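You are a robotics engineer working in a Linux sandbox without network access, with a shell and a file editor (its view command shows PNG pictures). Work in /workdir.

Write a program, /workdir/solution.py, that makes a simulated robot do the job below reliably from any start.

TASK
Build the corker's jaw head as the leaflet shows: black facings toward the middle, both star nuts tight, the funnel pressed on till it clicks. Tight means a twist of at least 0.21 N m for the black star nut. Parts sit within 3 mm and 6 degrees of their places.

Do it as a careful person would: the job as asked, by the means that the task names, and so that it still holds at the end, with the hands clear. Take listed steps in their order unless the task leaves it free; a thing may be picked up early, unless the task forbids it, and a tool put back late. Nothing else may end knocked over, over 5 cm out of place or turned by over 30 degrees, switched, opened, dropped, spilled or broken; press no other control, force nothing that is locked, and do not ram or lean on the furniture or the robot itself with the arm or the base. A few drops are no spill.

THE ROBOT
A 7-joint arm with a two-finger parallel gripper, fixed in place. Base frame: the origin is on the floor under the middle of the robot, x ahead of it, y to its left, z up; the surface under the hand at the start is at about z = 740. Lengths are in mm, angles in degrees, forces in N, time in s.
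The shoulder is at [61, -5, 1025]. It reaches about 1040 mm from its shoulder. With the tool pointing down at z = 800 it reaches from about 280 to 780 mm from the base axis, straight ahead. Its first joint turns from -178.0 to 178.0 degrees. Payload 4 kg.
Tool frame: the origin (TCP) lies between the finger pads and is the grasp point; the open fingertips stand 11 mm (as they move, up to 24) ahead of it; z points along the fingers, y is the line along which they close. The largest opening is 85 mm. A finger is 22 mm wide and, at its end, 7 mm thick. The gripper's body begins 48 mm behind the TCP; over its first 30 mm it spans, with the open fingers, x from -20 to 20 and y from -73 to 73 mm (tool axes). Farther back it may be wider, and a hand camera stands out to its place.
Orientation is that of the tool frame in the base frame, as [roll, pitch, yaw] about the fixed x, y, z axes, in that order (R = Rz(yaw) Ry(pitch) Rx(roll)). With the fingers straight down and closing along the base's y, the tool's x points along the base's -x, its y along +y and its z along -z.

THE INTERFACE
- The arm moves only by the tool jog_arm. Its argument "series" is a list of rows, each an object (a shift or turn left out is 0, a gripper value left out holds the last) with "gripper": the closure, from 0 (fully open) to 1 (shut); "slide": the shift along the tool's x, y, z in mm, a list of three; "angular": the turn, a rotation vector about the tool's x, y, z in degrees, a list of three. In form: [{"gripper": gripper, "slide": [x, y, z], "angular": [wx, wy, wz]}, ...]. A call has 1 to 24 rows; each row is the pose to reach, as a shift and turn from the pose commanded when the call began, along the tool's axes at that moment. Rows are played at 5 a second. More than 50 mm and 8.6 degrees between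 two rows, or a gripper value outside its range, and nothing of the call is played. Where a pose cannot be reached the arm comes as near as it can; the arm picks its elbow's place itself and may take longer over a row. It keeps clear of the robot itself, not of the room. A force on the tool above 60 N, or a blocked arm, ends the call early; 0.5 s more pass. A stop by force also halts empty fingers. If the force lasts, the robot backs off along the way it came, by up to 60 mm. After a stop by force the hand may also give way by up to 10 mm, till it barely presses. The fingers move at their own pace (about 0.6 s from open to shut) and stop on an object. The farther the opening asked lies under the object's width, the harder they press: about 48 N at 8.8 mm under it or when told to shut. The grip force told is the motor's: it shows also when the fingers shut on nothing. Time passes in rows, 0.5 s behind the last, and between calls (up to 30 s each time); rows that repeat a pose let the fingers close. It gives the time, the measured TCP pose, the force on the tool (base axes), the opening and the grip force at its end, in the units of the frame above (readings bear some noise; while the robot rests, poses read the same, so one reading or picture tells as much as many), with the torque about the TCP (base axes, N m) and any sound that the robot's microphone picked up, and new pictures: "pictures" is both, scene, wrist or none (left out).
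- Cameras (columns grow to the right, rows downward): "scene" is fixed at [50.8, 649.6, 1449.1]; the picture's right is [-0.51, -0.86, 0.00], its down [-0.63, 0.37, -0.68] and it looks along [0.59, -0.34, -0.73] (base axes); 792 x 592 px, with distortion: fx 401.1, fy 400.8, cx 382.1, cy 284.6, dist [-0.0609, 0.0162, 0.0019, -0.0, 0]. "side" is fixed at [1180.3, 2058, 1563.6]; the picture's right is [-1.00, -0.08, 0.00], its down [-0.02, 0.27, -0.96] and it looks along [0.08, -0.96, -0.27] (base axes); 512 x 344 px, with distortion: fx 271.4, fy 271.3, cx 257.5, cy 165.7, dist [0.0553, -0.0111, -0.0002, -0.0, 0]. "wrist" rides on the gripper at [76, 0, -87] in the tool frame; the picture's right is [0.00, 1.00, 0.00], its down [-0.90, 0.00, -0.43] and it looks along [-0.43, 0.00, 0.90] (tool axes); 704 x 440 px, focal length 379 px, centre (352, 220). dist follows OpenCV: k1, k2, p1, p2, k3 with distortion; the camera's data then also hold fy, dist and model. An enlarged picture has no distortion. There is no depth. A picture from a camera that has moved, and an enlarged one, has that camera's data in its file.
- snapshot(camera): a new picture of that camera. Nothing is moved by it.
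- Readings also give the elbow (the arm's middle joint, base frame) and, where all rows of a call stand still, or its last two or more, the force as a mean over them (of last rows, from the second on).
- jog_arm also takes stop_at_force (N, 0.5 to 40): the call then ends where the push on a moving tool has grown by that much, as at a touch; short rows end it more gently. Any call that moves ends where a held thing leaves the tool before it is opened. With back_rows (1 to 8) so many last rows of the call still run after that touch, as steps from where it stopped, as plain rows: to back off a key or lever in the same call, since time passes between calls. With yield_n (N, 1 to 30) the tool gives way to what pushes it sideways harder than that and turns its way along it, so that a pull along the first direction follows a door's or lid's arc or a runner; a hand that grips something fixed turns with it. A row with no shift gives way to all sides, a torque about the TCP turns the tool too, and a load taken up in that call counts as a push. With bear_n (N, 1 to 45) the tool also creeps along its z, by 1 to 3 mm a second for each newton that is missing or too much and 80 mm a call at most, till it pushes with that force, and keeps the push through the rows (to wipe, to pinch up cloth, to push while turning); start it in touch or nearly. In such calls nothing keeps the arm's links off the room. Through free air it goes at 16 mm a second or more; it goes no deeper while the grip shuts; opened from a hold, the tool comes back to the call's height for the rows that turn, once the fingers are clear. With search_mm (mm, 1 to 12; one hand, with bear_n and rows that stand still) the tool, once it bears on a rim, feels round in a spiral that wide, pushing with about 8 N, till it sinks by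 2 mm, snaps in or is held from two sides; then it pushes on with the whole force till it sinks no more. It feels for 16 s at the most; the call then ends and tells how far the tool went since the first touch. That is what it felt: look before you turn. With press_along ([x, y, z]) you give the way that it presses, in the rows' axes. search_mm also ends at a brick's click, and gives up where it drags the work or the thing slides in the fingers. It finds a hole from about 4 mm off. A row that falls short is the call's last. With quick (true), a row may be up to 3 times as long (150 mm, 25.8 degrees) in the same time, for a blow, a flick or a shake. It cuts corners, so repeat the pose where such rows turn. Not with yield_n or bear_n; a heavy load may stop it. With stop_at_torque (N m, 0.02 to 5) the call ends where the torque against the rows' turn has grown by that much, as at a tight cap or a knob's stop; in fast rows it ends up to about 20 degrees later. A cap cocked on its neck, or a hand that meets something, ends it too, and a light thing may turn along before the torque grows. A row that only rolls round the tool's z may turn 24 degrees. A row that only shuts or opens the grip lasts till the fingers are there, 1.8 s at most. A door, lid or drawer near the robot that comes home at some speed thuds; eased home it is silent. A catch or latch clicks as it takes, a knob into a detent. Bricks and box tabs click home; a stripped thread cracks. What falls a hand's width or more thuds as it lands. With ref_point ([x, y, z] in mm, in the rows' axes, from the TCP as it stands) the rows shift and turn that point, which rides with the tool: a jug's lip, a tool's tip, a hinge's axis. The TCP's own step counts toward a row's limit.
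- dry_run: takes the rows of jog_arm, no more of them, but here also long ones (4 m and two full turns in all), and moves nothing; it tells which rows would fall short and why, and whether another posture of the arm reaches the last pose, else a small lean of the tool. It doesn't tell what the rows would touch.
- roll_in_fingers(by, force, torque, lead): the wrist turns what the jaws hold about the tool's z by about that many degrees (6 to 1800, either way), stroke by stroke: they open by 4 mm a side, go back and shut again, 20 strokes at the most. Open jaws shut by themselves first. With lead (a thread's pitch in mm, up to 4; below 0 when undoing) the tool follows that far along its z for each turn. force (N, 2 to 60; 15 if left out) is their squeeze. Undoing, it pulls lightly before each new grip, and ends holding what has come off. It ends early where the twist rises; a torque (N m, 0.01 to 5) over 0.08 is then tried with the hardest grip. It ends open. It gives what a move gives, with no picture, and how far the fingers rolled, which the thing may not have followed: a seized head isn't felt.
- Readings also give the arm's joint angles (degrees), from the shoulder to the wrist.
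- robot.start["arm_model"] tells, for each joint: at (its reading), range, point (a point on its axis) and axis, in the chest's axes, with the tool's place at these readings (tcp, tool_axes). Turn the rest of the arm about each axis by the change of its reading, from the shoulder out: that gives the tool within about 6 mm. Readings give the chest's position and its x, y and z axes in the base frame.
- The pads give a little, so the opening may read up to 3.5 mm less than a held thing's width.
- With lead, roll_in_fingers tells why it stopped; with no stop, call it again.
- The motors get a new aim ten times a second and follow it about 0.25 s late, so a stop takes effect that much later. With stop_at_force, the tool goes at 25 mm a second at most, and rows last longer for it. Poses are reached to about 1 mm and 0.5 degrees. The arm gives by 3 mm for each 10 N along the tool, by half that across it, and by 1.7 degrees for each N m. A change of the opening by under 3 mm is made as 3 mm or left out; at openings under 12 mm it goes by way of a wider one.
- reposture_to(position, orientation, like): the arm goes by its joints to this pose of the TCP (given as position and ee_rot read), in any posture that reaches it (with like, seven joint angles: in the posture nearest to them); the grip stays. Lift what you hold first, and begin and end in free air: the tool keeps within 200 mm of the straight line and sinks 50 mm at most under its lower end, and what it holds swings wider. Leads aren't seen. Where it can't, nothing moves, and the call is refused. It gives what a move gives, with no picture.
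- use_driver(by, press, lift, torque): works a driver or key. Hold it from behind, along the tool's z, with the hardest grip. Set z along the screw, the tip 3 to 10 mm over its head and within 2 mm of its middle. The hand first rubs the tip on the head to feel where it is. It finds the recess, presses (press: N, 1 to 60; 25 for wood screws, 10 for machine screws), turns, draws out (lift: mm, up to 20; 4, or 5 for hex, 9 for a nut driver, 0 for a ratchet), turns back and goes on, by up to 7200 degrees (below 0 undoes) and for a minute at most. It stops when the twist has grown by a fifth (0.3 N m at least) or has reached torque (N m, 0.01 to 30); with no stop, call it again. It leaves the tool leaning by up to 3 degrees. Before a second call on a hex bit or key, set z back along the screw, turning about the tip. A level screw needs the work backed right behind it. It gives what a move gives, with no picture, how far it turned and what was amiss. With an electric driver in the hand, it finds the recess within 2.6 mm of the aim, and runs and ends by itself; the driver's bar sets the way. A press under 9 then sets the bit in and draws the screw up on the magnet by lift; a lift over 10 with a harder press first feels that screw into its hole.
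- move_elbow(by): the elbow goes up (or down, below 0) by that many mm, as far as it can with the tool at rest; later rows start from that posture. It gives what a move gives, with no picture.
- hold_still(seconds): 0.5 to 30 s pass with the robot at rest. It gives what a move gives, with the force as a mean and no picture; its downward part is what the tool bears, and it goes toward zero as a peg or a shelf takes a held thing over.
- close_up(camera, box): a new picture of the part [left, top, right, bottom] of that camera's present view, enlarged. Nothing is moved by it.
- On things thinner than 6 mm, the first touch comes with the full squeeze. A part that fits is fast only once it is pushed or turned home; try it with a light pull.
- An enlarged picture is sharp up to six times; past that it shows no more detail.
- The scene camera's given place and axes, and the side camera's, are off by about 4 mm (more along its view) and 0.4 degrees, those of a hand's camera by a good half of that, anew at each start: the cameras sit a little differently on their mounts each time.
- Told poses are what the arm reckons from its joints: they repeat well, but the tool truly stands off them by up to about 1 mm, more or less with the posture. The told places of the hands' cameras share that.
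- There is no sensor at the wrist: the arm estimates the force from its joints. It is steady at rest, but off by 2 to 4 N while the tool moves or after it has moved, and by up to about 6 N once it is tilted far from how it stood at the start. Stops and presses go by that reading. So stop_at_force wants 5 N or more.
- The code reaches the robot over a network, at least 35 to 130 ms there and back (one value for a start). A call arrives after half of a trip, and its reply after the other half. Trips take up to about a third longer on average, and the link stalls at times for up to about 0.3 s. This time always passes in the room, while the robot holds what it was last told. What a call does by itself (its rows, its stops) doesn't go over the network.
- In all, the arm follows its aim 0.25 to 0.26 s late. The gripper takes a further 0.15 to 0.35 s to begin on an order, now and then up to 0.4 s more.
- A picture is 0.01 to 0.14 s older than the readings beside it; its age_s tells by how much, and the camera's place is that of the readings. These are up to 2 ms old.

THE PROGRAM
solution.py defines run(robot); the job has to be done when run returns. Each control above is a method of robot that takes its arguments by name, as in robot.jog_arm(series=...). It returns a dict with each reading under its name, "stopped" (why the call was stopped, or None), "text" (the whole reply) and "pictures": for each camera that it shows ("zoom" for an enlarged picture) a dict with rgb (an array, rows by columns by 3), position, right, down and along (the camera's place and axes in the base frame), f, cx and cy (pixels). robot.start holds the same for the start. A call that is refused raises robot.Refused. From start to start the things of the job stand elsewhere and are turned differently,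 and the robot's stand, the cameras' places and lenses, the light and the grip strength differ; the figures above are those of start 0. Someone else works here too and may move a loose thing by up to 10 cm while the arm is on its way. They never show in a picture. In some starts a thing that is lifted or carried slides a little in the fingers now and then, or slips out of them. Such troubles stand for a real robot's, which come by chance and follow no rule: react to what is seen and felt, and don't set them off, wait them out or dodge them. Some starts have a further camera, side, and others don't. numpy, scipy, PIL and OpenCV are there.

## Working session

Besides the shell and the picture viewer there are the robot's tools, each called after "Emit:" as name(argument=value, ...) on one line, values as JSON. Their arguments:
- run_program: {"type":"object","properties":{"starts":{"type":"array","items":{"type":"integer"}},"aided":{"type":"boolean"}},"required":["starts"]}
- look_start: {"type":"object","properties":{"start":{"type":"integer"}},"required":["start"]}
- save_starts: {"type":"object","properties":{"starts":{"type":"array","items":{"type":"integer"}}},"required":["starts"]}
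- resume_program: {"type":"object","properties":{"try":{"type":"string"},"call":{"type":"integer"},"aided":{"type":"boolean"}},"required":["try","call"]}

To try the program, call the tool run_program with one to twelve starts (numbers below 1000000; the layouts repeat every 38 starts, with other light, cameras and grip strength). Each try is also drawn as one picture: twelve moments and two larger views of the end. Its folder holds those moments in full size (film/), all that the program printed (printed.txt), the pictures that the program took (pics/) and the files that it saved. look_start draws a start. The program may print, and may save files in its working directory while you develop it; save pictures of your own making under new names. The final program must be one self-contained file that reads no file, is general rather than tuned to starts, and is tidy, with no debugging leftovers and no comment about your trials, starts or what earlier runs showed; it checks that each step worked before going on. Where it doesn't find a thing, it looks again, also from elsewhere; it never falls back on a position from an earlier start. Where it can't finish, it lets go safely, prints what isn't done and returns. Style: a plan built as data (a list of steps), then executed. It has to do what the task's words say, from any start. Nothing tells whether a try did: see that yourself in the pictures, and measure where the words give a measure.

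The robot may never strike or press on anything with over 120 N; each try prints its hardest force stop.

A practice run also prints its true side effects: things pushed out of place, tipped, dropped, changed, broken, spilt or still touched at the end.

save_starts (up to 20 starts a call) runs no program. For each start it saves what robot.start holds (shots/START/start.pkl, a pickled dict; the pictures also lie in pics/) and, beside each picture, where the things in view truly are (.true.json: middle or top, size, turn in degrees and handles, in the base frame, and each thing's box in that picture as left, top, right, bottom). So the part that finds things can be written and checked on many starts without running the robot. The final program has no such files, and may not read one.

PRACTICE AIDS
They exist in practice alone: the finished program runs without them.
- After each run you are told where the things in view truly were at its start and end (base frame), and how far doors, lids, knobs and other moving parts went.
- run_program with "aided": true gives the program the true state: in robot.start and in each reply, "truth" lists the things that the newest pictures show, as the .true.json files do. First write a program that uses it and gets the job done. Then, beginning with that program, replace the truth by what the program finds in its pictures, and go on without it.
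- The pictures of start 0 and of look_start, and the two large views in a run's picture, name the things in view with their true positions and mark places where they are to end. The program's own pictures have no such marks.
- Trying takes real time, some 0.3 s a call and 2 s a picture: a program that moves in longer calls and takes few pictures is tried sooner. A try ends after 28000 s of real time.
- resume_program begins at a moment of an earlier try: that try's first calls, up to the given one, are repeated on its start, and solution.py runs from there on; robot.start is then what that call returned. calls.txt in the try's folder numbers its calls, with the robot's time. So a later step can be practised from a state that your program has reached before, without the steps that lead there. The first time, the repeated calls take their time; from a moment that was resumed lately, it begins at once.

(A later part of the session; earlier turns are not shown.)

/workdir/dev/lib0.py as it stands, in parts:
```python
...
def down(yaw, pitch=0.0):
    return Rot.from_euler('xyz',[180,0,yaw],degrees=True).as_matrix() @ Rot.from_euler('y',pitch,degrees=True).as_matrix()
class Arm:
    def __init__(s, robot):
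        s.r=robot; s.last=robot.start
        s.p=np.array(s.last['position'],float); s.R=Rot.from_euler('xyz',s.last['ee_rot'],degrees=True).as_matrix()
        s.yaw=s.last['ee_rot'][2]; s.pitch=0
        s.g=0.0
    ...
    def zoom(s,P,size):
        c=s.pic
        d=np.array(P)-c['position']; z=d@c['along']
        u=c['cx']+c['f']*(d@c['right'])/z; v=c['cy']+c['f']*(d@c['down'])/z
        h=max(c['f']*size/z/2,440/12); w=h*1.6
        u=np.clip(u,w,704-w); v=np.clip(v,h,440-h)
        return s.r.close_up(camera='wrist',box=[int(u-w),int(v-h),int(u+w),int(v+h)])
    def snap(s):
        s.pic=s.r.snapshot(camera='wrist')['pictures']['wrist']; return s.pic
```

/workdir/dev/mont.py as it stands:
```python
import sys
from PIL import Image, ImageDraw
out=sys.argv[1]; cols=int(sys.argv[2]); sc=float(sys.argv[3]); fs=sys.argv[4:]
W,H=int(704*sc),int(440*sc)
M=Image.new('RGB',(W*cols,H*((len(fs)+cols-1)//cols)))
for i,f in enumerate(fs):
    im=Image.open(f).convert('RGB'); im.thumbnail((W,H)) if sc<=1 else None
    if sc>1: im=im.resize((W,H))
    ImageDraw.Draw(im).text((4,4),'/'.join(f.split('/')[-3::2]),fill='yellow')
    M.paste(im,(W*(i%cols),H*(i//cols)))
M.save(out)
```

View /workdir/pics/m.png

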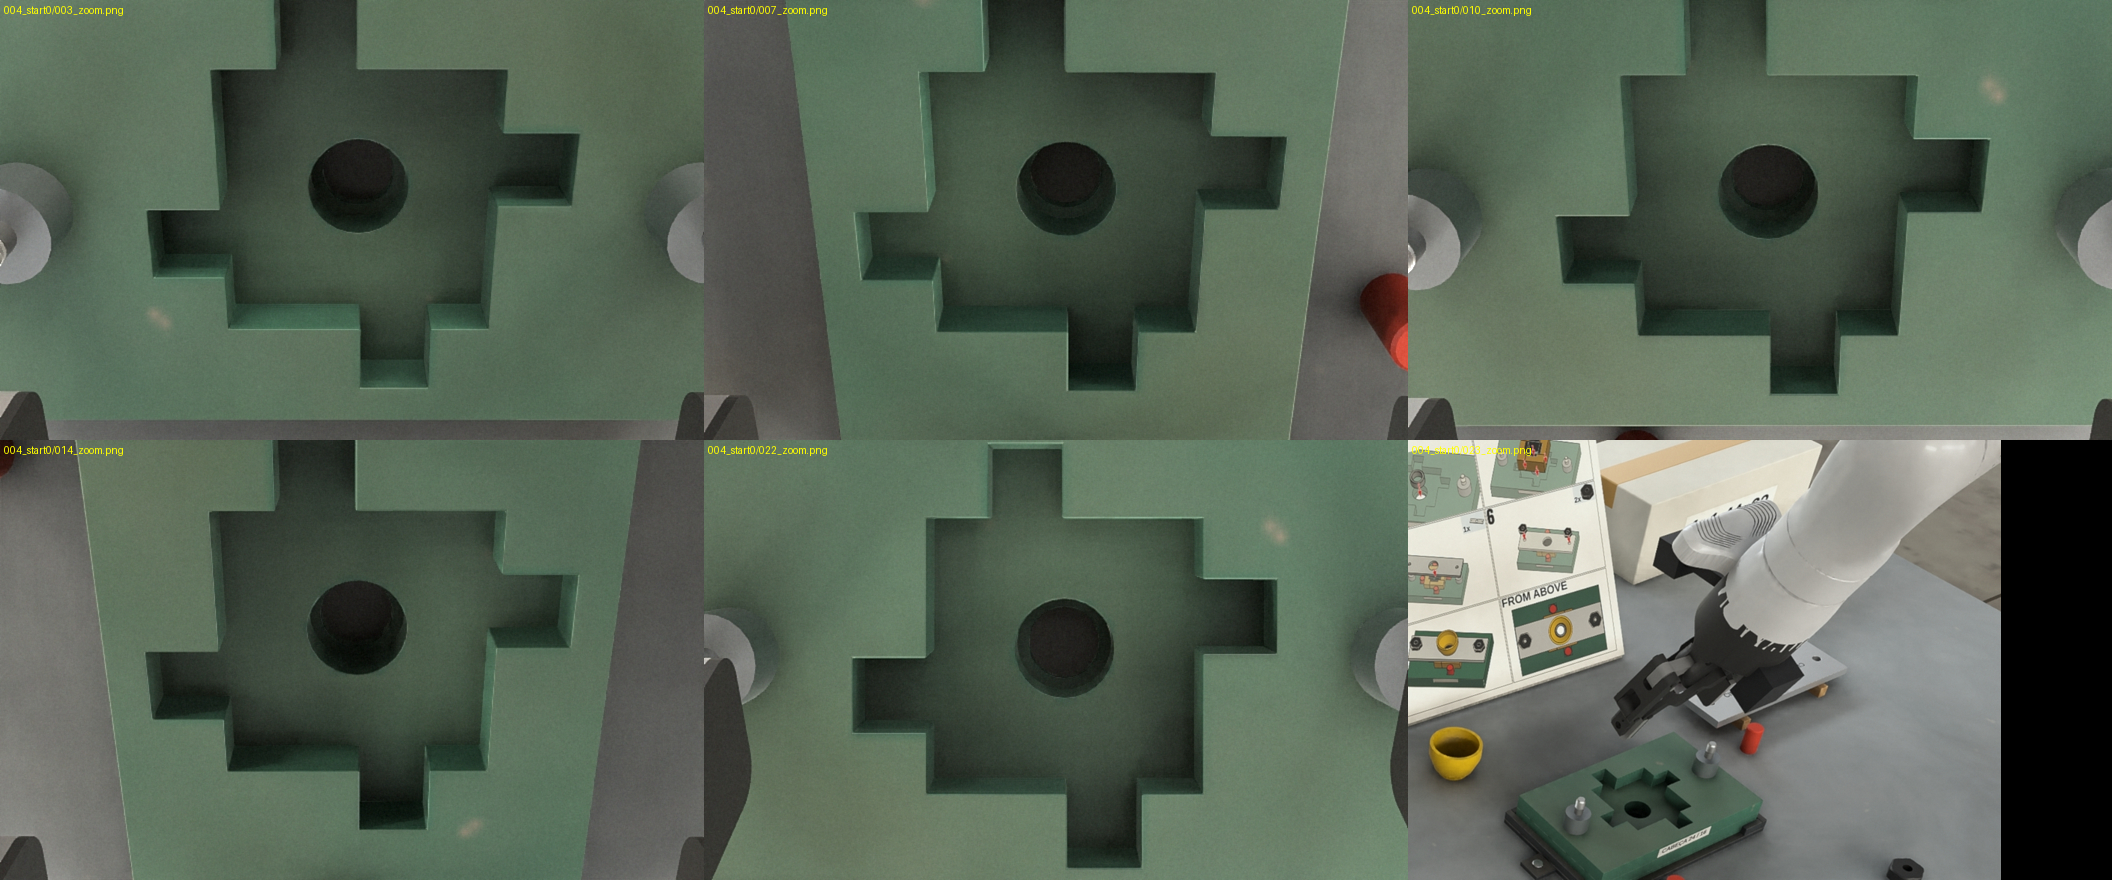

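View /workdir/pics/m2.png

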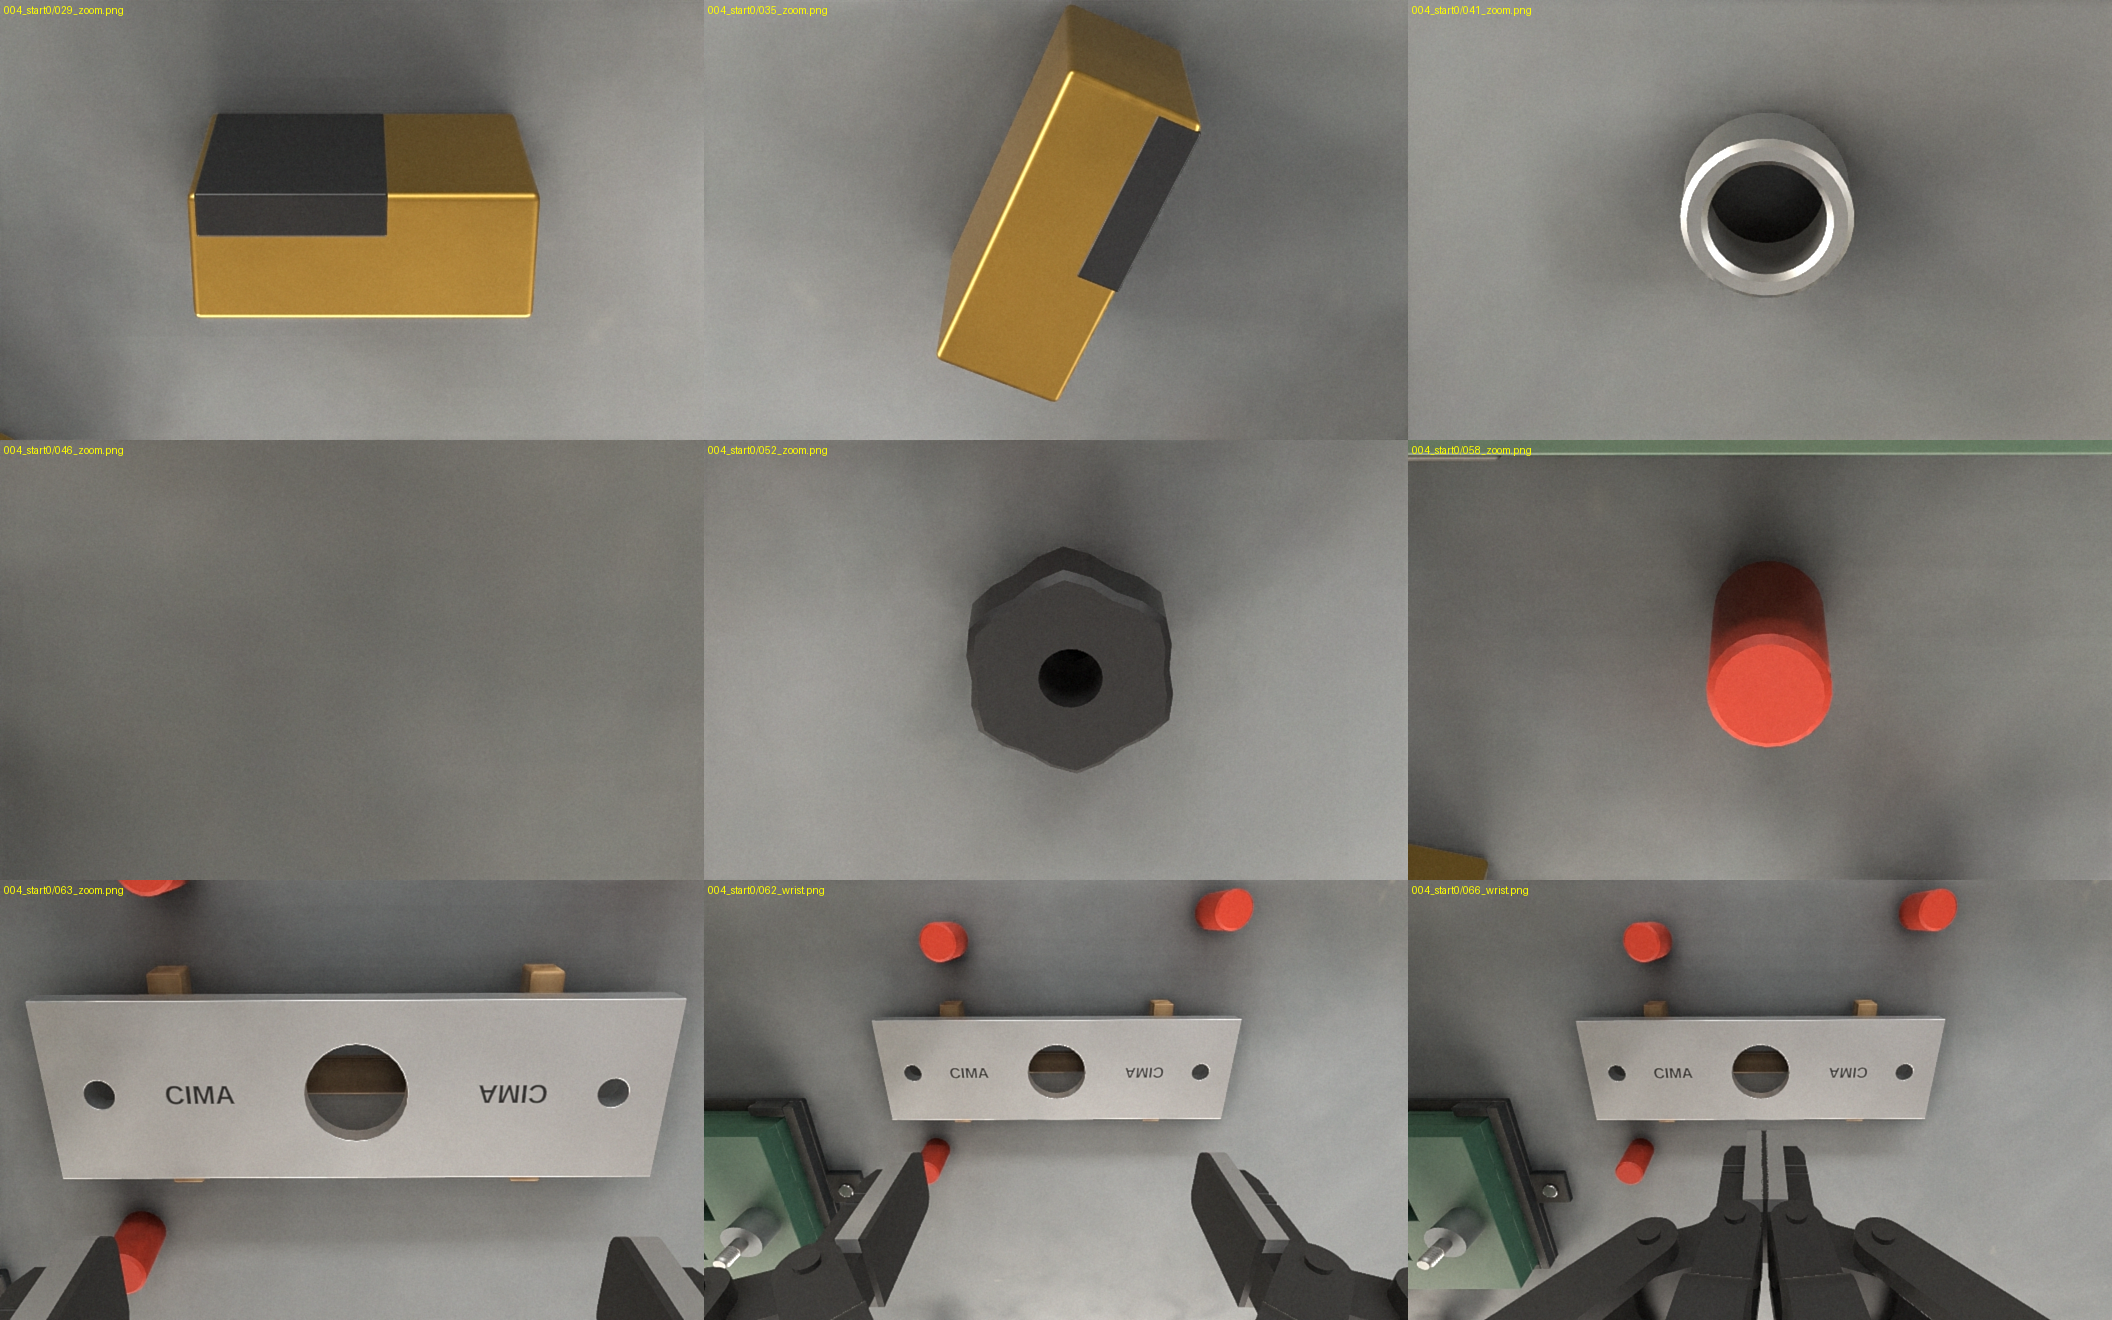

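```bash
cd /workdir; cat > dev/v0.py <<'EOF'
import numpy as np, json, cv2
from PIL import Image
from scipy.ndimage import map_coordinates, gaussian_filter
from scipy.optimize import least_squares
from scipy.spatial.transform import Rotation as Rot
def load(path):
    c=json.load(open(path[:-4]+'.json')); c={k:(np.array(v) if isinstance(v,list) else v) for k,v in c.items()}
    c['rgb']=np.array(Image.open(path).convert('RGB')); return c
def cam(c,cal):
    A=np.stack([c['right'],c['down'],c['along']],1); u,_,vt=np.linalg.svd(A); A=u@vt
    return c['position']+A@cal[:3], A@Rot.from_rotvec(cal[3:6],degrees=True).as_matrix()
def proj(c,cal,P):
    o,A=cam(c,cal); d=(P-o)@A
    return np.stack([c['cx']+c['f']*d[...,0]/d[...,2],c['cy']+c['f']*d[...,1]/d[...,2]],-1)
def back(c,cal,uv,z):
    o,A=cam(c,cal); uv=np.array(uv,float)
    d=np.stack([(uv[...,0]-c['cx'])/c['f'],(uv[...,1]-c['cy'])/c['f'],np.ones(uv.shape[:-1])],-1)@A.T
    return o+d*((z-o[2])/d[...,2])[...,None]
def seg(a,b,n=12,m=0.12):
    t=np.linspace(m,1-m,n)[:,None]; a=np.array(a,float);b=np.array(b,float)
    return np.concatenate([a+(b-a)*t,np.repeat([(b-a)/np.linalg.norm(b-a)],n,0)],1)
def circ(x,y,z,r,n=40,a0=0,a1=360):
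    t=np.radians(np.linspace(a0,a1,n,endpoint=False))
    return np.stack([x+r*np.cos(t),y+r*np.sin(t),z+0*t,-np.sin(t),np.cos(t),0*t],1)
def place(E,x,y,z,yaw):
    R=Rot.from_euler('z',yaw,degrees=True).as_matrix()
    return np.concatenate([E[:,:3]@R.T+[x,y,z],E[:,3:]@R.T],1)
def search(c,cal,E,rng):
    if 'sm' not in c: c['sm']=gaussian_filter(np.log(c['rgb'].astype(float)+10),(0.8,0.8,0))
    p=proj(c,cal,E[:,:3]); t=proj(c,cal,E[:,:3]+0.1*E[:,3:])-p; t/=np.linalg.norm(t,axis=1)[:,None]
    n=np.stack([-t[:,1],t[:,0]],1); s=np.arange(-rng-1,rng+1.01,0.5)
    prof=0
    for k in (-2,-1,0,1,2):
        q=p[:,None]+n[:,None]*s[None,:,None]+k*t[:,None]
        prof=prof+np.stack([map_coordinates(c['sm'][...,j],[q[...,1],q[...,0]],order=1,mode='nearest') for j in range(3)],-1)/5
    g=np.linalg.norm(prof[:,2:]-prof[:,:-2],axis=-1); s=s[1:-1]
    i=np.argmax(g[:,1:-1],1)+1; r=np.arange(len(i))
    a,b,d=g[r,i-1],g[r,i],g[r,i+1]
    off=s[i]+0.25*np.clip((a-d)/np.minimum(a-2*b+d,-1e-9),-2,2)
    ok=(p[:,0]>rng)&(p[:,0]<703-rng)&(p[:,1]>rng)&(p[:,1]<439-rng)&(b>0.03)
    return p+n*off[:,None],n,ok
def fit(pics,model,x0,rngs=(20,8,4,3),prior=None):
    x=np.array(x0,float)
    for rng in rngs:
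        obs=[search(c,*model(x,i),rng) for i,c in enumerate(pics)]
        def res(x):
            o=[]
            for i,(c,(q,n,ok)) in enumerate(zip(pics,obs)):
                cal,E=model(x,i); o.append((((proj(c,cal,E[:,:3])-q)*n).sum(1))[ok])
            if prior: o.append(prior(x))
            return np.concatenate(o)
        r=least_squares(res,x,loss='cauchy',f_scale=max(0.5,rng/6)); x=r.x
    print('n',len(r.fun),'med',np.median(abs(r.fun)).round(2),'inl',(abs(r.fun)<1).mean().round(2))
    return x
def draw(c,cal,E,sc=1):
    im=cv2.resize(c['rgb'],None,fx=sc,fy=sc,interpolation=cv2.INTER_CUBIC)
    for u,v in proj(c,cal,E[:,:3]): cv2.circle(im,(int(round((u+.5)*sc-.5)),int(round((v+.5)*sc-.5))),1,(255,0,255),-1)
    return im
EOF
cat > dev/m1.py <<'EOF'
from v0 import *
np.set_printoptions(precision=2,suppress=True,linewidth=150)
D='/workdir/runs/004_start0/pics/'
pics=[load(D+f'{n:03d}_zoom.png') for n in (3,7,10,14,22)]
def housing(h,s0,s1,d,depth,r):
    E=[]
    for k in range(4):
        pts=[(h,-h),(h,s0),(d,s0),(d,s1),(h,s1),(h,h)]
        E+=[place(seg((*a,0),(*b,0)),0,0,0,90*k) for a,b in zip(pts,pts[1:])]
    E.append(circ(0,0,-depth,r))
    return np.concatenate(E)
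def model(x,i): return np.r_[x[:6]], place(housing(*x[10:16]),*x[6:10])
x=fit(pics,model,[0]*6+[570,0,771,0,31.5,.5,17.5,48.5,12,12],prior=lambda x:x[:6]*[.2,.2,.2,2,2,2])
print(x)
def model2(x,i): 
    o=x[16+4*i:20+4*i]
    return np.r_[x[:6]], place(housing(*x[10:16]),*(x[6:10]+o))
x2=fit(pics,model2,np.r_[x,np.zeros(20)],rngs=(5,3),prior=lambda x:np.r_[x[:6]*[.2,.2,.2,2,2,2],x[16:]*1])
print(x2[:16]); print(x2[16:].reshape(-1,4))
Image.fromarray(np.concatenate([draw(pics[i],*model2(x2,i)) for i in (0,4)],1)).save('/workdir/pics/m.png')
EOF
cd dev; python3 m1.py; cat ../runs/004_start0/pics/00[23]*.json
```

```text
n 1348 med 0.31 inl 0.98
[ -1.03  -4.63 -21.51  -0.17  -0.14   0.01 569.27  -0.02 753.55  -0.01  37.9    0.66  21.06  58.12  16.58  14.34]
n 1368 med 0.2 inl 0.98
[ -0.46   0.96  -0.22  -0.17  -0.27   0.24 569.31   0.03 772.73  -0.26  31.86   0.55  17.71  48.83  13.95  12.05]
[[ 0.07 -0.04 -0.1  -0.03]
 [-0.04  0.1  -0.24 -0.02]
 [ 0.05 -0.22  0.19 -0.02]
 [-0.11  0.06 -0.01 -0.01]
 [ 0.02  0.07  0.16  0.08]]
{"position": [493.9, 0.0, 961.3], "right": [-0.0008, 1.0, -0.0014], "down": [0.9032, 0.0013, 0.4292], "along": [0.4292, -0.0009, -0.9032], "f": 378.9, "cx": 352.0, "cy": 220.0, "age_s": 0.045}{"position": [493.9, 0.1, 961.1], "right": [-0.0005, 1.0, -0.001], "down": [0.9031, 0.0009, 0.4295], "along": [0.4295, -0.0007, -0.9031], "f": 882.1, "cx": 352.0, "cy": 270.1, "age_s": 0.038}
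```

View /workdir/pics/m.png

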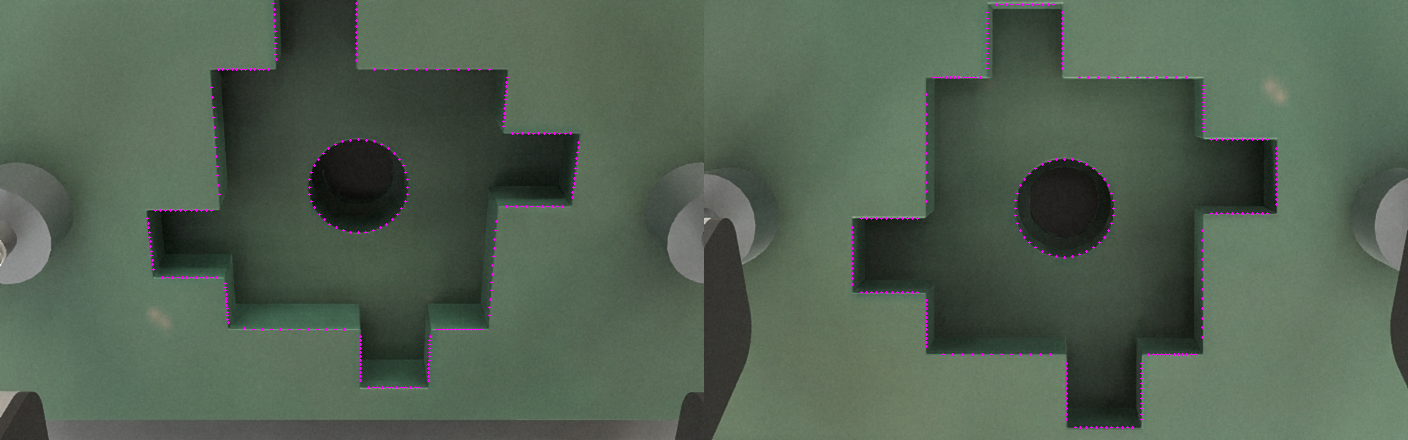

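```bash
cd /workdir/dev; cat > m2.py <<'EOF'
from v0 import *
np.set_printoptions(precision=2,suppress=True,linewidth=150)
D='/workdir/runs/004_start0/pics/'
cal=np.array([-0.46,0.96,-0.22,-0.17,-0.27,0.24])
L=lambda n,k='zoom':load(D+f'{n:03d}_{k}.png')
ims=[]
def go(pics,model,x0,rngs=(12,6,3),show=0,sc=1):
    x=fit(pics,lambda x,i:(cal,model(x)),x0,rngs); print(x); ims.append(draw(pics[show],cal,model(x),sc)[:440,:704]); return x
# posts
pics=[L(n,'wrist') for n in (2,9,21)]
print('collar'); go(pics,lambda x:np.concatenate([circ(x[0],x[1],x[4],x[5]),circ(x[2],x[3],x[4],x[5])]),[569.3,75,569.3,-75,789,12],(5,3,2))
print('outer')
def rect(a,b,z=0): return np.concatenate([seg((a,-b,z),(a,b,z)),seg((a,b,z),(-a,b,z)),seg((-a,b,z),(-a,-b,z)),seg((-a,-b,z),(a,-b,z))])
go(pics,lambda x:place(rect(x[0],x[1]),569.3,0,772.7,-.26),[58,93],(4,2))
print('cover')
go([L(63)],lambda x:place(np.concatenate([rect(x[3],x[4]),circ(0,0,0,x[5]),circ(0,x[6],0,x[7]),circ(0,-x[6],0,x[7])]),x[0],x[1],759.8,x[2]),[657.5,-251,0,28,92,15,75,4.6])
print('jaw')
def jaw(x): return place(np.concatenate([rect(x[3],x[4]),seg((x[5],x[4],0),(x[5],x[6],0)),seg((x[5],x[6],0),(x[7],x[6],0))]),x[0],x[1],769.8,x[2])
go([L(29),L(35)],lambda x:np.concatenate([place(np.concatenate([rect(x[3],x[4]),seg((x[5],x[6],0),(x[7],x[6],0)),seg((x[7],x[6],0),(x[7],9,0))]),x[0],x[1],769.8,x[2])]),[432.5,107,76-180+180,22,9,22,3,-3],show=1)
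print('bush'); go([L(41)],lambda x:np.concatenate([circ(x[0],x[1],750.8,x[2],a0=180,a1=360),circ(x[0],x[1],751,x[3])]),[703.5,241,11.5,8])
print('nut'); go([L(52)],lambda x:np.concatenate([circ(x[0],x[1],755.8,x[2])]),[420,17,4.2])
print('spring'); go([L(58)],lambda x:np.concatenate([circ(x[0],x[1],766.8,x[2],a0=90,a1=270)]),[479,39,8])
ims.append(ims[0]*0)
Image.fromarray(np.concatenate([np.concatenate(ims[:4],1),np.concatenate(ims[4:8],1)])).resize((2112,660)).save('/workdir/pics/m.png')
# orthographic views
def ortho(c,x,y,z,h,s=10):
    g=np.arange(-h,h,1/s); X,Y=np.meshgrid(x-g,y-g,indexing='ij')
    uv=proj(c,cal,np.stack([X,Y,z+0*X],-1)).astype('f4')
    return cv2.remap(c['rgb'],uv[...,0],uv[...,1],cv2.INTER_CUBIC)
o=[ortho(L(52),420,17,755.8,25),ortho(L(29),432.5,107,769.8,25),ortho(L(22),569.3,0,747,25),ortho(L(3),569.3,0,747,25)]
o[2]=np.clip(o[2]*3.0,0,255).astype('u1');o[3]=np.clip(o[3]*3.0,0,255).astype('u1')
Image.fromarray(np.concatenate(o,1)).save('/workdir/pics/m2.png')
EOF
python3 m2.py
```

```text
collar
n 220 med 0.2 inl 0.84
[569.74  76.89 569.07 -77.06 789.04  11.19]
outer
n 135 med 0.47 inl 0.79
[58.76 93.91]
cover
n 168 med 0.12 inl 1.0
[ 658.52 -250.57   -0.06   28.18   91.96   15.11   75.94    4.42]
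jaw
n 73 med 0.24 inl 0.68
[432.83 107.98  75.95  21.2    9.72  27.69 454.27  -4.86]
bush
n 80 med 0.16 inl 0.72
[703.37 242.07  11.55   7.89]
nut
n 40 med 0.04 inl 1.0
[419.73  16.69   4.19]
spring
n 40 med 0.11 inl 1.0
[479.21  39.29   7.97]
```

View /workdir/pics/m.png

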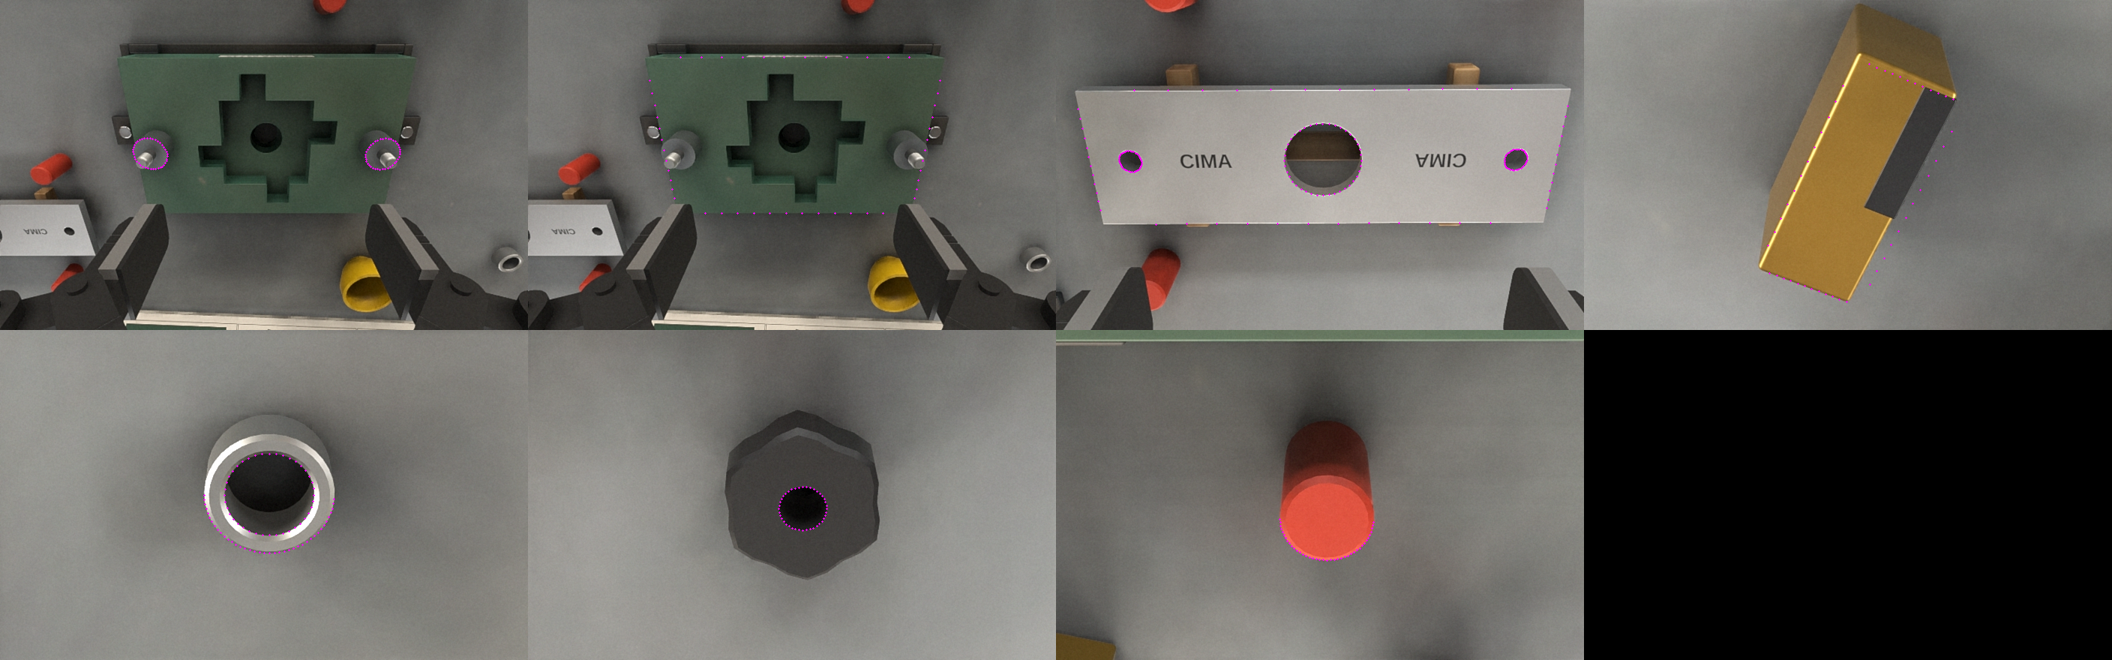

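View /workdir/pics/m2.png

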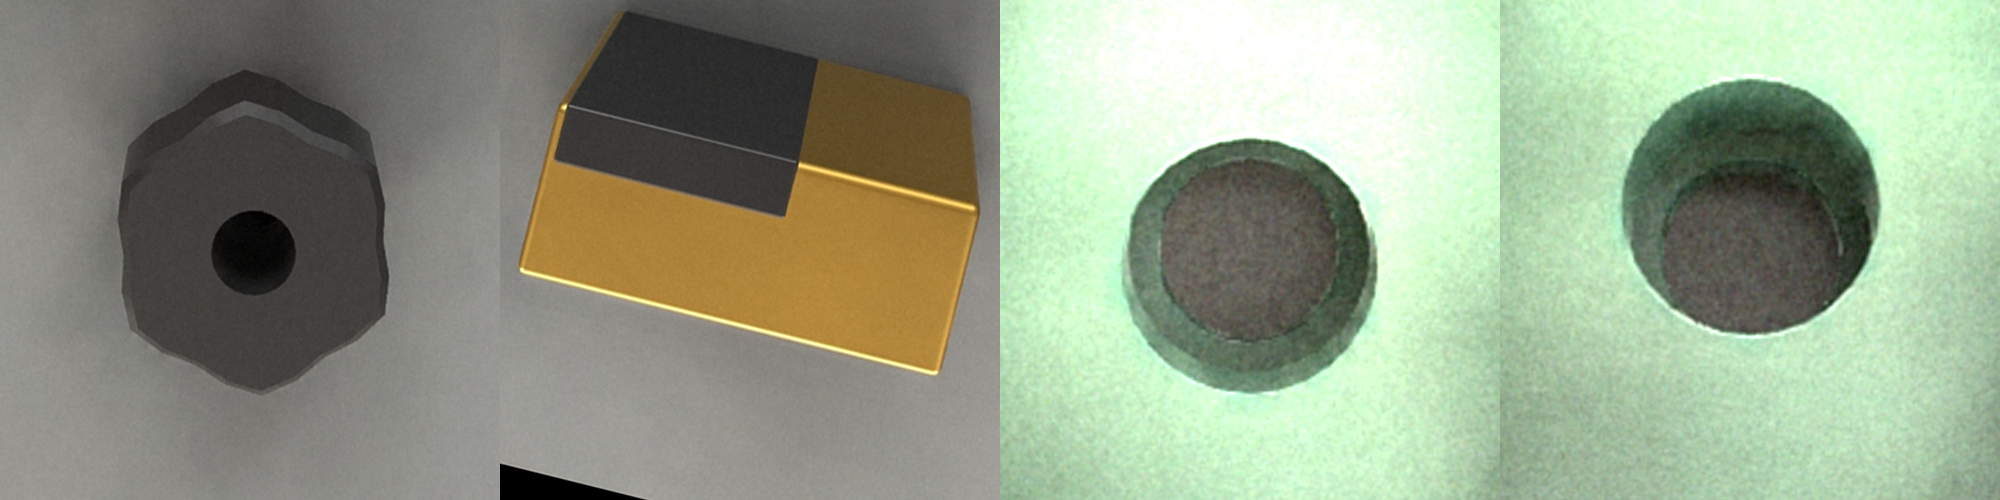

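```bash
cd /workdir; cat dev/lib0.py > solution.py; cat >> solution.py <<'EOF'
def nudge(a,target,n=4,k=1.0,rep=1):
    Rt=down(a.yaw,a.pitch)
    for i in range(n):
        r=a.last
        e=np.array(target)-r['position']; Rm=Rot.from_euler('xyz',r['ee_rot'],degrees=True).as_matrix()
        w=Rot.from_matrix(Rm.T@Rt).as_rotvec(degrees=True)
        print('   err',e.round(2),w.round(2),r['force'],r['time'])
        a.last=a.r.jog_arm(series=[dict(slide=list(k*a.R.T@e),angular=list(k*w))]*rep)
        a.p=a.p+k*e
def run(robot):
    a=Arm(robot); a.yaw=-180
    H=np.array([570,0,775.])
    a.go(H+[0,0,100],0); nudge(a,H+[0,0,100],5)
    a.go(H+[20,0,60],0); nudge(a,H+[20,0,60],5)
    a.go(H+[20,0,50],0); nudge(a,H+[20,0,50],3)
    a.go(H+[20,0,45],0); nudge(a,H+[20,0,45],3)
    a.go(H+[20,0,60],90); nudge(a,H+[20,0,60],5,rep=3)
    for i in range(6):
        r=robot.jog_arm(series=[dict(slide=[0.2,0,0])]); print(r['position'],r['ee_rot'])
    for i in range(6):
        r=robot.jog_arm(series=[dict(slide=[-0.2,0,0])]); print(r['position'],r['ee_rot'])
    for i in range(3):
        r=robot.hold_still(seconds=2); print(r['position'],r['ee_rot'],r['force'])
    for g in (0.1,0.2,0.3,0.4,0.5,0.6,0.7,0.8,0.9,1.0):
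        r=robot.jog_arm(series=[dict(gripper=g)]); print(g,r['width'],r['gripper_force'],r['time'])
    a.g=1
    a.go(H+[45,45,60],0)
    a.go(H+[45,45,32],0)
    r=robot.jog_arm(series=[dict(slide=[0,0,i]) for i in range(1,15)],stop_at_force=5); print(r['text']); print(list(r))
    r=robot.hold_still(seconds=1); print(r['position'],r['force'])
    r=robot.jog_arm(series=[dict(slide=[0,0,-10])]); print(r['position'],r['force'])
    r=robot.jog_arm(series=[dict(slide=[0,0,0])]*10,bear_n=8); print(r['text'])
    r=robot.hold_still(seconds=1); print(r['position'],r['force'])
    r=robot.jog_arm(series=[dict(slide=[0,0,-40])]); print(r['position'],r['force'])
    a.p=np.array(r['position'])
    a.go(H+[0,0,120],0,g=0)
    r=a.go([650,150,900],0,pictures='both')
    F=[t for t in r['truth'] if 'funnel' in t['name']][0]['centre']; print(F)
    a.go([F[0],F[1],850],0); a.snap(); a.zoom(F,80)
    a.go([F[0]+10,F[1],830],180,pitch=-30); a.snap(); a.zoom(F,80)
    a.go([F[0]+10,F[1],900],180,pitch=0)
    a.go([F[0]+10,F[1],900],0,pitch=0)
    a.go([570,76,880],0);a.snap(); a.zoom([570,76,795],50)
    a.go([570,76,850],0,pitch=-30);a.snap(); a.zoom([570,76,795],50)
EOF
```

```text
(no output)
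```

Emit:
run_program(starts=[0], aided=true)

```text
start 0: the program ran to its end; ended at 99 s after 78 calls; force stops 0; side effects: none; picture: runs/005_start0/film.png
truly, at the start (base frame, mm): outlet bush middle [704.0, 241.0, 746.0], turned 126.0 degrees; brass corker jaw middle [503.0, 332.0, 755.0], turned 124.0 degrees; red jaw spring middle [735.0, -326.0, 754.0], turned 149.0 degrees; brass corker jaw middle [395.0, 180.0, 755.0], turned -136.0 degrees; red jaw spring middle [722.0, -198.0, 754.0], turned 32.0 degrees; brass corker jaw middle [433.0, 107.0, 755.0], turned 76.0 degrees; red jaw spring middle [599.0, -175.0, 754.0], turned -77.0 degrees; brass corker jaw middle [684.0, 340.0, 755.0], turned 39.0 degrees; red jaw spring middle [479.0, 39.0, 754.0], turned 42.0 degrees; jaw cover middle [658.0, -251.0, 756.0], turned -90.0 degrees; black star nut middle [420.0, 17.0, 748.0], turned 64.0 degrees; black star nut middle [397.0, -156.0, 748.0], turned -119.0 degrees; cork guide funnel middle [719.0, 97.0, 757.0], turned -28.0 degrees; jaw housing middle [570.0, 0.0, 776.0], turned -90.0 degrees; plate rest middle [658.0, -251.0, 746.0], turned -90.0 degrees; leaflet middle [890.0, 30.0, 873.0], turned -93.0 degrees
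truly, at the end (base frame, mm): outlet bush middle [704.0, 241.0, 746.0], turned 126.0 degrees; brass corker jaw middle [503.0, 332.0, 755.0], turned 124.0 degrees; red jaw spring middle [735.0, -326.0, 754.0], turned 149.0 degrees; brass corker jaw middle [395.0, 180.0, 755.0], turned -136.0 degrees; red jaw spring middle [722.0, -198.0, 754.0], turned 32.0 degrees; brass corker jaw middle [433.0, 107.0, 755.0], turned 76.0 degrees; red jaw spring middle [599.0, -175.0, 754.0], turned -77.0 degrees; brass corker jaw middle [684.0, 340.0, 755.0], turned 39.0 degrees; red jaw spring middle [479.0, 39.0, 754.0], turned 42.0 degrees; jaw cover middle [658.0, -251.0, 756.0], turned -90.0 degrees; black star nut middle [420.0, 17.0, 748.0], turned 64.0 degrees; black star nut middle [397.0, -156.0, 748.0], turned -119.0 degrees; cork guide funnel middle [654.0, 169.0, 757.0], turned -26.0 degrees; jaw housing middle [570.0, 0.0, 776.0], turned -90.0 degrees; leaflet middle [890.0, 30.0, 873.0], turned -93.0 degrees; plate rest middle [658.0, -251.0, 746.0], turned -90.0 degrees
joint angles: [3.0, 48.2, -2.9, 80.7, 2.9, 51.4, -6.8]
elbow: [374.0, 10.9, 1305.2]
joints allow a turn about the tool's z of: [210.0, -220.0]
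chest position: [-0.0, -0.1, 1024.9]
chest axes: [[1.0, 0.0, 0.0], [0.0, 1.0, 0.0], [0.0, 0.0, 1.0]]
stopped in row 11: the force on the tool changed by as much as was asked; the commanded pose now lies on the row's line, as far along as the tool got
['stopped', 'text', 'time', 'position', 'ee_rot', 'force', 'ft_torque', 'width', 'gripper_force', 'joint angles', 'elbow', "joints allow a turn about the tool's z of", 'chest position', 'chest axes', 'stopped in row 11', 'truth', 'pictures']
[615.1, 45.0, 799.0] [-0.3, 0.8, -0.4]
[614.7, 44.9, 808.5] [-0.9, 1.3, -0.3]
time: 73.8
position: [614.7, 45.2, 798.7]
ee_rot: [179.9, 0.1, -0.1]
force: [-2.9, 0.6, 8.3]
mean force: [-2.27, 0.77, 5.96]
ft_torque: [-0.02, -0.02, 0.12]
width: 0.0
gripper_force: 39.0
joint angles: [3.0, 48.2, -2.9, 80.9, 2.9, 51.1, -6.8]
elbow: [373.1, 11.1, 1305.9]
joints allow a turn about the tool's z of: [210.0, -220.0]
chest position: [-0.2, -0.1, 1024.9]
chest axes: [[1.0, 0.0, 0.0002], [0.0, 1.0, 0.0], [-0.0002, 0.0, 1.0]]
[614.7, 45.2, 798.7] [-3.0, 0.5, 8.6]
[614.9, 44.7, 834.7] [0.6, 1.0, -2.1]
go [570.   0. 895.] 0 0.0 -> [570.3, 0.3, 896.2] [179.6, 0.2, -0.2] [-1.8, 35.3, -3.3, 86.0, 2.7, 59.0, -2.4] [-1.6, 0.4, -0.7] 85.0 None [220.0, -220.0]
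go [650. 150. 900.] 0 0.0 -> [650.9, 150.5, 899.9] [179.5, 0.3, -0.2] [13.2, 48.1, -2.6, 59.9, 2.4, 72.4, -15.8] [-0.2, 1.7, 0.2] 85.3 None [180.0, -220.0]
[719.0, 97.0, 757.0]
go [719.  97. 850.] 0 0.0 -> [719.0, 97.3, 849.6] [179.9, 0.3, -0.1] [7.6, 59.8, -2.3, 44.7, 2.1, 75.9, -9.4] [-0.8, 3.1, -0.4] 85.3 None [180.0, -200.0]
go [729.  97. 830.] 180 -30 -> [728.5, 97.4, 830.7] [-179.7, 29.9, -179.9] [-0.8, 47.5, -19.7, 88.6, 53.6, 23.9, 125.2] [-2.3, 0.5, -0.5] 85.0 None [360.0, -60.0]
go [729.  97. 900.] 180 0 -> [729.1, 96.8, 900.8] [-179.9, -0.3, 179.9] [-0.5, 63.5, -36.5, 33.8, 32.1, 88.6, 161.1] [1.1, 1.0, 0.2] 85.3 None [350.0, -10.0]
go [729.  97. 900.] 0 0 -> [729.5, 97.1, 899.1] [179.8, 0.4, -0.2] [6.2, 60.6, -7.7, 34.0, 6.9, 86.0, -10.7] [-0.8, 2.4, -1.8] 85.0 None [170.0, -190.0]
go [570.  76. 880.] 0 0.0 -> [570.2, 76.3, 881.3] [179.8, 0.0, -0.1] [2.1, 37.5, -10.6, 85.7, 7.9, 57.5, -14.9] [-1.2, 1.4, 0.2] 85.0 None [210.0, -230.0]
go [570.  76. 850.] 0 -30 -> [570.4, 76.6, 851.4] [179.7, 29.9, -0.1] [3.2, 62.7, -9.9, 46.5, 4.0, 100.8, -10.4] [-0.4, 1.0, -1.0] 85.3 None [180.0, -210.0]
```

```bash
cd /workdir; cat runs/005_start0/printed.txt | grep -v chest;  python3 dev/mont.py pics/m.png 2 1 $(ls runs/005_start0/pics/*zoom.png)
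```

```text
go [570.   0. 875.] 0 0.0 -> [569.7, -0.2, 874.8] [179.8, -0.2, -0.1] [-2.4, 36.7, -3.8, 88.0, 3.1, 55.3, -2.6] [-1.1, 1.5, -1.0] 85.3 None [220.0, -220.0]
   err [0.3 0.2 0.2] [ 0.2 -0.2 -0.1] [-1.1, 1.5, -1.0] 5.8
   err [ 0.3  0.2 -0.1] [-0.1  0.2  0.3] [-1.0, 2.0, -1.5] 6.8
   err [-0.2 -0.7 -0.2] [-0.1  0.2 -0.3] [-0.8, 1.5, -3.0] 7.6
   err [-0.4  0.8  0.1] [ 0.2 -0.2  0.2] [-0.8, 1.7, -1.5] 8.5
   err [ 0.2 -0.7  0.3] [-0.   0.1 -0.2] [0.0, 1.8, -0.7] 9.3
go [590.   0. 835.] 0 0.0 -> [590.9, 0.5, 835.2] [180.0, 0.1, -0.1] [-2.2, 42.3, -3.6, 85.3, 3.1, 52.6, -2.4] [-0.6, 2.9, -0.4] 85.3 None [220.0, -220.0]
   err [-0.9 -0.5 -0.2] [-0.   0.1 -0.1] [-0.6, 2.9, -0.4] 11.0
   err [1.  0.5 0.5] [-0.3 -0.2  0.3] [0.5, 2.8, -0.2] 11.9
   err [ 0.4 -0.5 -0.5] [ 0.2  0.1 -0.2] [1.1, 2.3, 0.4] 12.8
   err [-0.5  0.7  0.4] [-0.1 -0.1  0.2] [-1.4, 0.4, -0.8] 13.6
   err [-0.3 -0.9  0. ] [-0.  -0.1  0.2] [-0.7, -0.3, -0.7] 14.5
go [590.   0. 825.] 0 0.0 -> [589.7, -0.0, 824.6] [180.0, 0.0, -0.3] [-2.2, 43.0, -3.5, 86.3, 3.0, 50.7, -2.5] [-1.0, 0.8, 0.6] 85.3 None [220.0, -220.0]
   err [0.3 0.  0.4] [ 0.   0.  -0.3] [-1.0, 0.8, 0.6] 16.2
   err [ 0.2  0.1 -0.1] [-0.  -0.1  0.2] [-0.1, 1.5, 0.3] 17.0
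   err [-0.3 -0.7 -0.3] [ 0.  -0.1 -0.3] [-0.8, 1.5, 0.6] 17.9
go [590.   0. 820.] 0 0.0 -> [589.4, 0.4, 819.9] [-179.7, 0.3, 0.2] [-2.5, 43.6, -3.7, 86.1, 3.0, 50.7, -1.9] [-0.8, 0.5, -2.4] 85.3 None [220.0, -220.0]
   err [ 0.6 -0.4  0.1] [-0.3  0.3  0.2] [-0.8, 0.5, -2.4] 19.6
   err [-0.5  0.4 -0.1] [0.4 0.2 0.2] [-1.0, 2.0, -0.2] 20.4
   err [ 0.4  0.1 -0.2] [ 0.  -0.1 -0.4] [-2.4, 1.9, 0.6] 21.3
go [590.   0. 835.] 90 0.0 -> [589.6, 0.4, 835.6] [179.7, -0.1, 90.2] [-15.8, 45.2, -27.3, 85.4, 23.4, 54.7, 72.1] [-0.4, 1.0, -1.1] 85.3 None [310.0, -130.0]
   err [ 0.4 -0.4 -0.6] [ 0.3 -0.1  0.2] [-0.4, 1.0, -1.1] 25.2
   err [-0.5  0.3  0.7] [ 0.2 -0.1 -0. ] [-0.7, 1.6, -1.3] 26.4
   err [-0.2 -0.1 -0.2] [-0.5  0.1 -0. ] [0.9, 2.4, -0.2] 27.7
   err [0.2 0.  0. ] [ 0.2 -0.1 -0. ] [-0.8, 2.5, -0.5] 28.9
   err [0.2 0.  0. ] [ 0.2 -0.1 -0. ] [-0.8, 2.5, -0.5] 30.2
[589.9, 0.1, 835.0] [180.0, 0.4, 90.0]
[589.9, 0.1, 835.0] [180.0, 0.4, 90.0]
[589.9, 0.1, 835.0] [180.0, 0.4, 90.0]
[590.3, 1.1, 835.1] [180.0, 0.4, 90.0]
[590.2, 1.1, 834.9] [180.0, 0.4, 90.0]
[590.2, 1.1, 835.0] [180.0, 0.4, 90.0]
[590.2, 1.1, 835.0] [180.0, 0.4, 90.0]
[590.2, 1.0, 835.0] [180.0, 0.4, 90.0]
[590.2, 1.1, 835.0] [180.0, 0.4, 90.0]
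[589.6, 0.0, 835.0] [180.0, 0.4, 90.0]
[589.7, 0.1, 835.2] [180.0, 0.4, 90.0]
[589.7, 0.1, 835.1] [180.0, 0.4, 90.0]
[589.7, 0.1, 835.1] [180.0, 0.4, 90.0] [-0.2, 1.8, -1.9]
[589.7, 0.1, 835.1] [180.0, 0.4, 90.0] [-0.2, 1.5, -1.8]
[589.7, 0.1, 835.1] [180.0, 0.4, 90.0] [-0.3, 1.3, -1.7]
0.1 77.0 0.1 50.7
0.2 68.4 0.0 52.0
0.3 59.0 0.0 53.2
0.4 51.1 0.0 54.5
0.5 42.5 0.1 55.7
0.6 34.6 0.1 56.8
0.7 25.2 0.1 58.0
0.8 17.3 0.1 59.3
0.9 8.3 0.0 60.5
1.0 0.0 38.3 61.8
go [615.  45. 835.] 0 0.0 -> [614.6, 44.8, 834.6] [179.8, 0.2, -0.2] [2.9, 45.3, -3.0, 79.1, 2.8, 55.9, -6.8] [-0.8, 2.0, 0.0] 0.0 None [210.0, -220.0]
go [615.  45. 807.] 0 0.0 -> [615.0, 44.9, 807.4] [179.8, 0.2, -0.1] [3.0, 47.5, -2.9, 80.3, 2.9, 52.5, -6.8] [-1.2, 2.3, -0.6] 0.0 None [210.0, -220.0]
time: 68.6
position: [614.9, 45.0, 799.0]
ee_rot: [179.8, 0.2, -0.1]
force: [-0.2, 1.0, -0.5]
ft_torque: [-0.14, 0.16, 0.05]
width: 0.0
gripper_force: 38.3
joint angles: [3.0, 48.2, -2.9, 80.7, 2.9, 51.4, -6.8]
elbow: [374.0, 10.9, 1305.2]
joints allow a turn about the tool's z of: [210.0, -220.0]
stopped in row 11: the force on the tool changed by as much as was asked; the commanded pose now lies on the row's line, as far along as the tool got
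[615.1, 45.0, 799.0] [-0.3, 0.8, -0.4]
[614.7, 44.9, 808.5] [-0.9, 1.3, -0.3]
time: 73.8
position: [614.7, 45.2, 798.7]
ee_rot: [179.9, 0.1, -0.1]
force: [-2.9, 0.6, 8.3]
mean force: [-2.27, 0.77, 5.96]
ft_torque: [-0.02, -0.02, 0.12]
width: 0.0
gripper_force: 39.0
joint angles: [3.0, 48.2, -2.9, 80.9, 2.9, 51.1, -6.8]
elbow: [373.1, 11.1, 1305.9]
joints allow a turn about the tool's z of: [210.0, -220.0]
[614.7, 45.2, 798.7] [-3.0, 0.5, 8.6]
[614.9, 44.7, 834.7] [0.6, 1.0, -2.1]
go [570.   0. 895.] 0 0.0 -> [570.3, 0.3, 896.2] [179.6, 0.2, -0.2] [-1.8, 35.3, -3.3, 86.0, 2.7, 59.0, -2.4] [-1.6, 0.4, -0.7] 85.0 None [220.0, -220.0]
go [650. 150. 900.] 0 0.0 -> [650.9, 150.5, 899.9] [179.5, 0.3, -0.2] [13.2, 48.1, -2.6, 59.9, 2.4, 72.4, -15.8] [-0.2, 1.7, 0.2] 85.3 None [180.0, -220.0]
[719.0, 97.0, 757.0]
go [719.  97. 850.] 0 0.0 -> [719.0, 97.3, 849.6] [179.9, 0.3, -0.1] [7.6, 59.8, -2.3, 44.7, 2.1, 75.9, -9.4] [-0.8, 3.1, -0.4] 85.3 None [180.0, -200.0]
go [729.  97. 830.] 180 -30 -> [728.5, 97.4, 830.7] [-179.7, 29.9, -179.9] [-0.8, 47.5, -19.7, 88.6, 53.6, 23.9, 125.2] [-2.3, 0.5, -0.5] 85.0 None [360.0, -60.0]
go [729.  97. 900.] 180 0 -> [729.1, 96.8, 900.8] [-179.9, -0.3, 179.9] [-0.5, 63.5, -36.5, 33.8, 32.1, 88.6, 161.1] [1.1, 1.0, 0.2] 85.3 None [350.0, -10.0]
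go [729.  97. 900.] 0 0 -> [729.5, 97.1, 899.1] [179.8, 0.4, -0.2] [6.2, 60.6, -7.7, 34.0, 6.9, 86.0, -10.7] [-0.8, 2.4, -1.8] 85.0 None [170.0, -190.0]
go [570.  76. 880.] 0 0.0 -> [570.2, 76.3, 881.3] [179.8, 0.0, -0.1] [2.1, 37.5, -10.6, 85.7, 7.9, 57.5, -14.9] [-1.2, 1.4, 0.2] 85.0 None [210.0, -230.0]
go [570.  76. 850.] 0 -30 -> [570.4, 76.6, 851.4] [179.7, 29.9, -0.1] [3.2, 62.7, -9.9, 46.5, 4.0, 100.8, -10.4] [-0.4, 1.0, -1.0] 85.3 None [180.0, -210.0]
```

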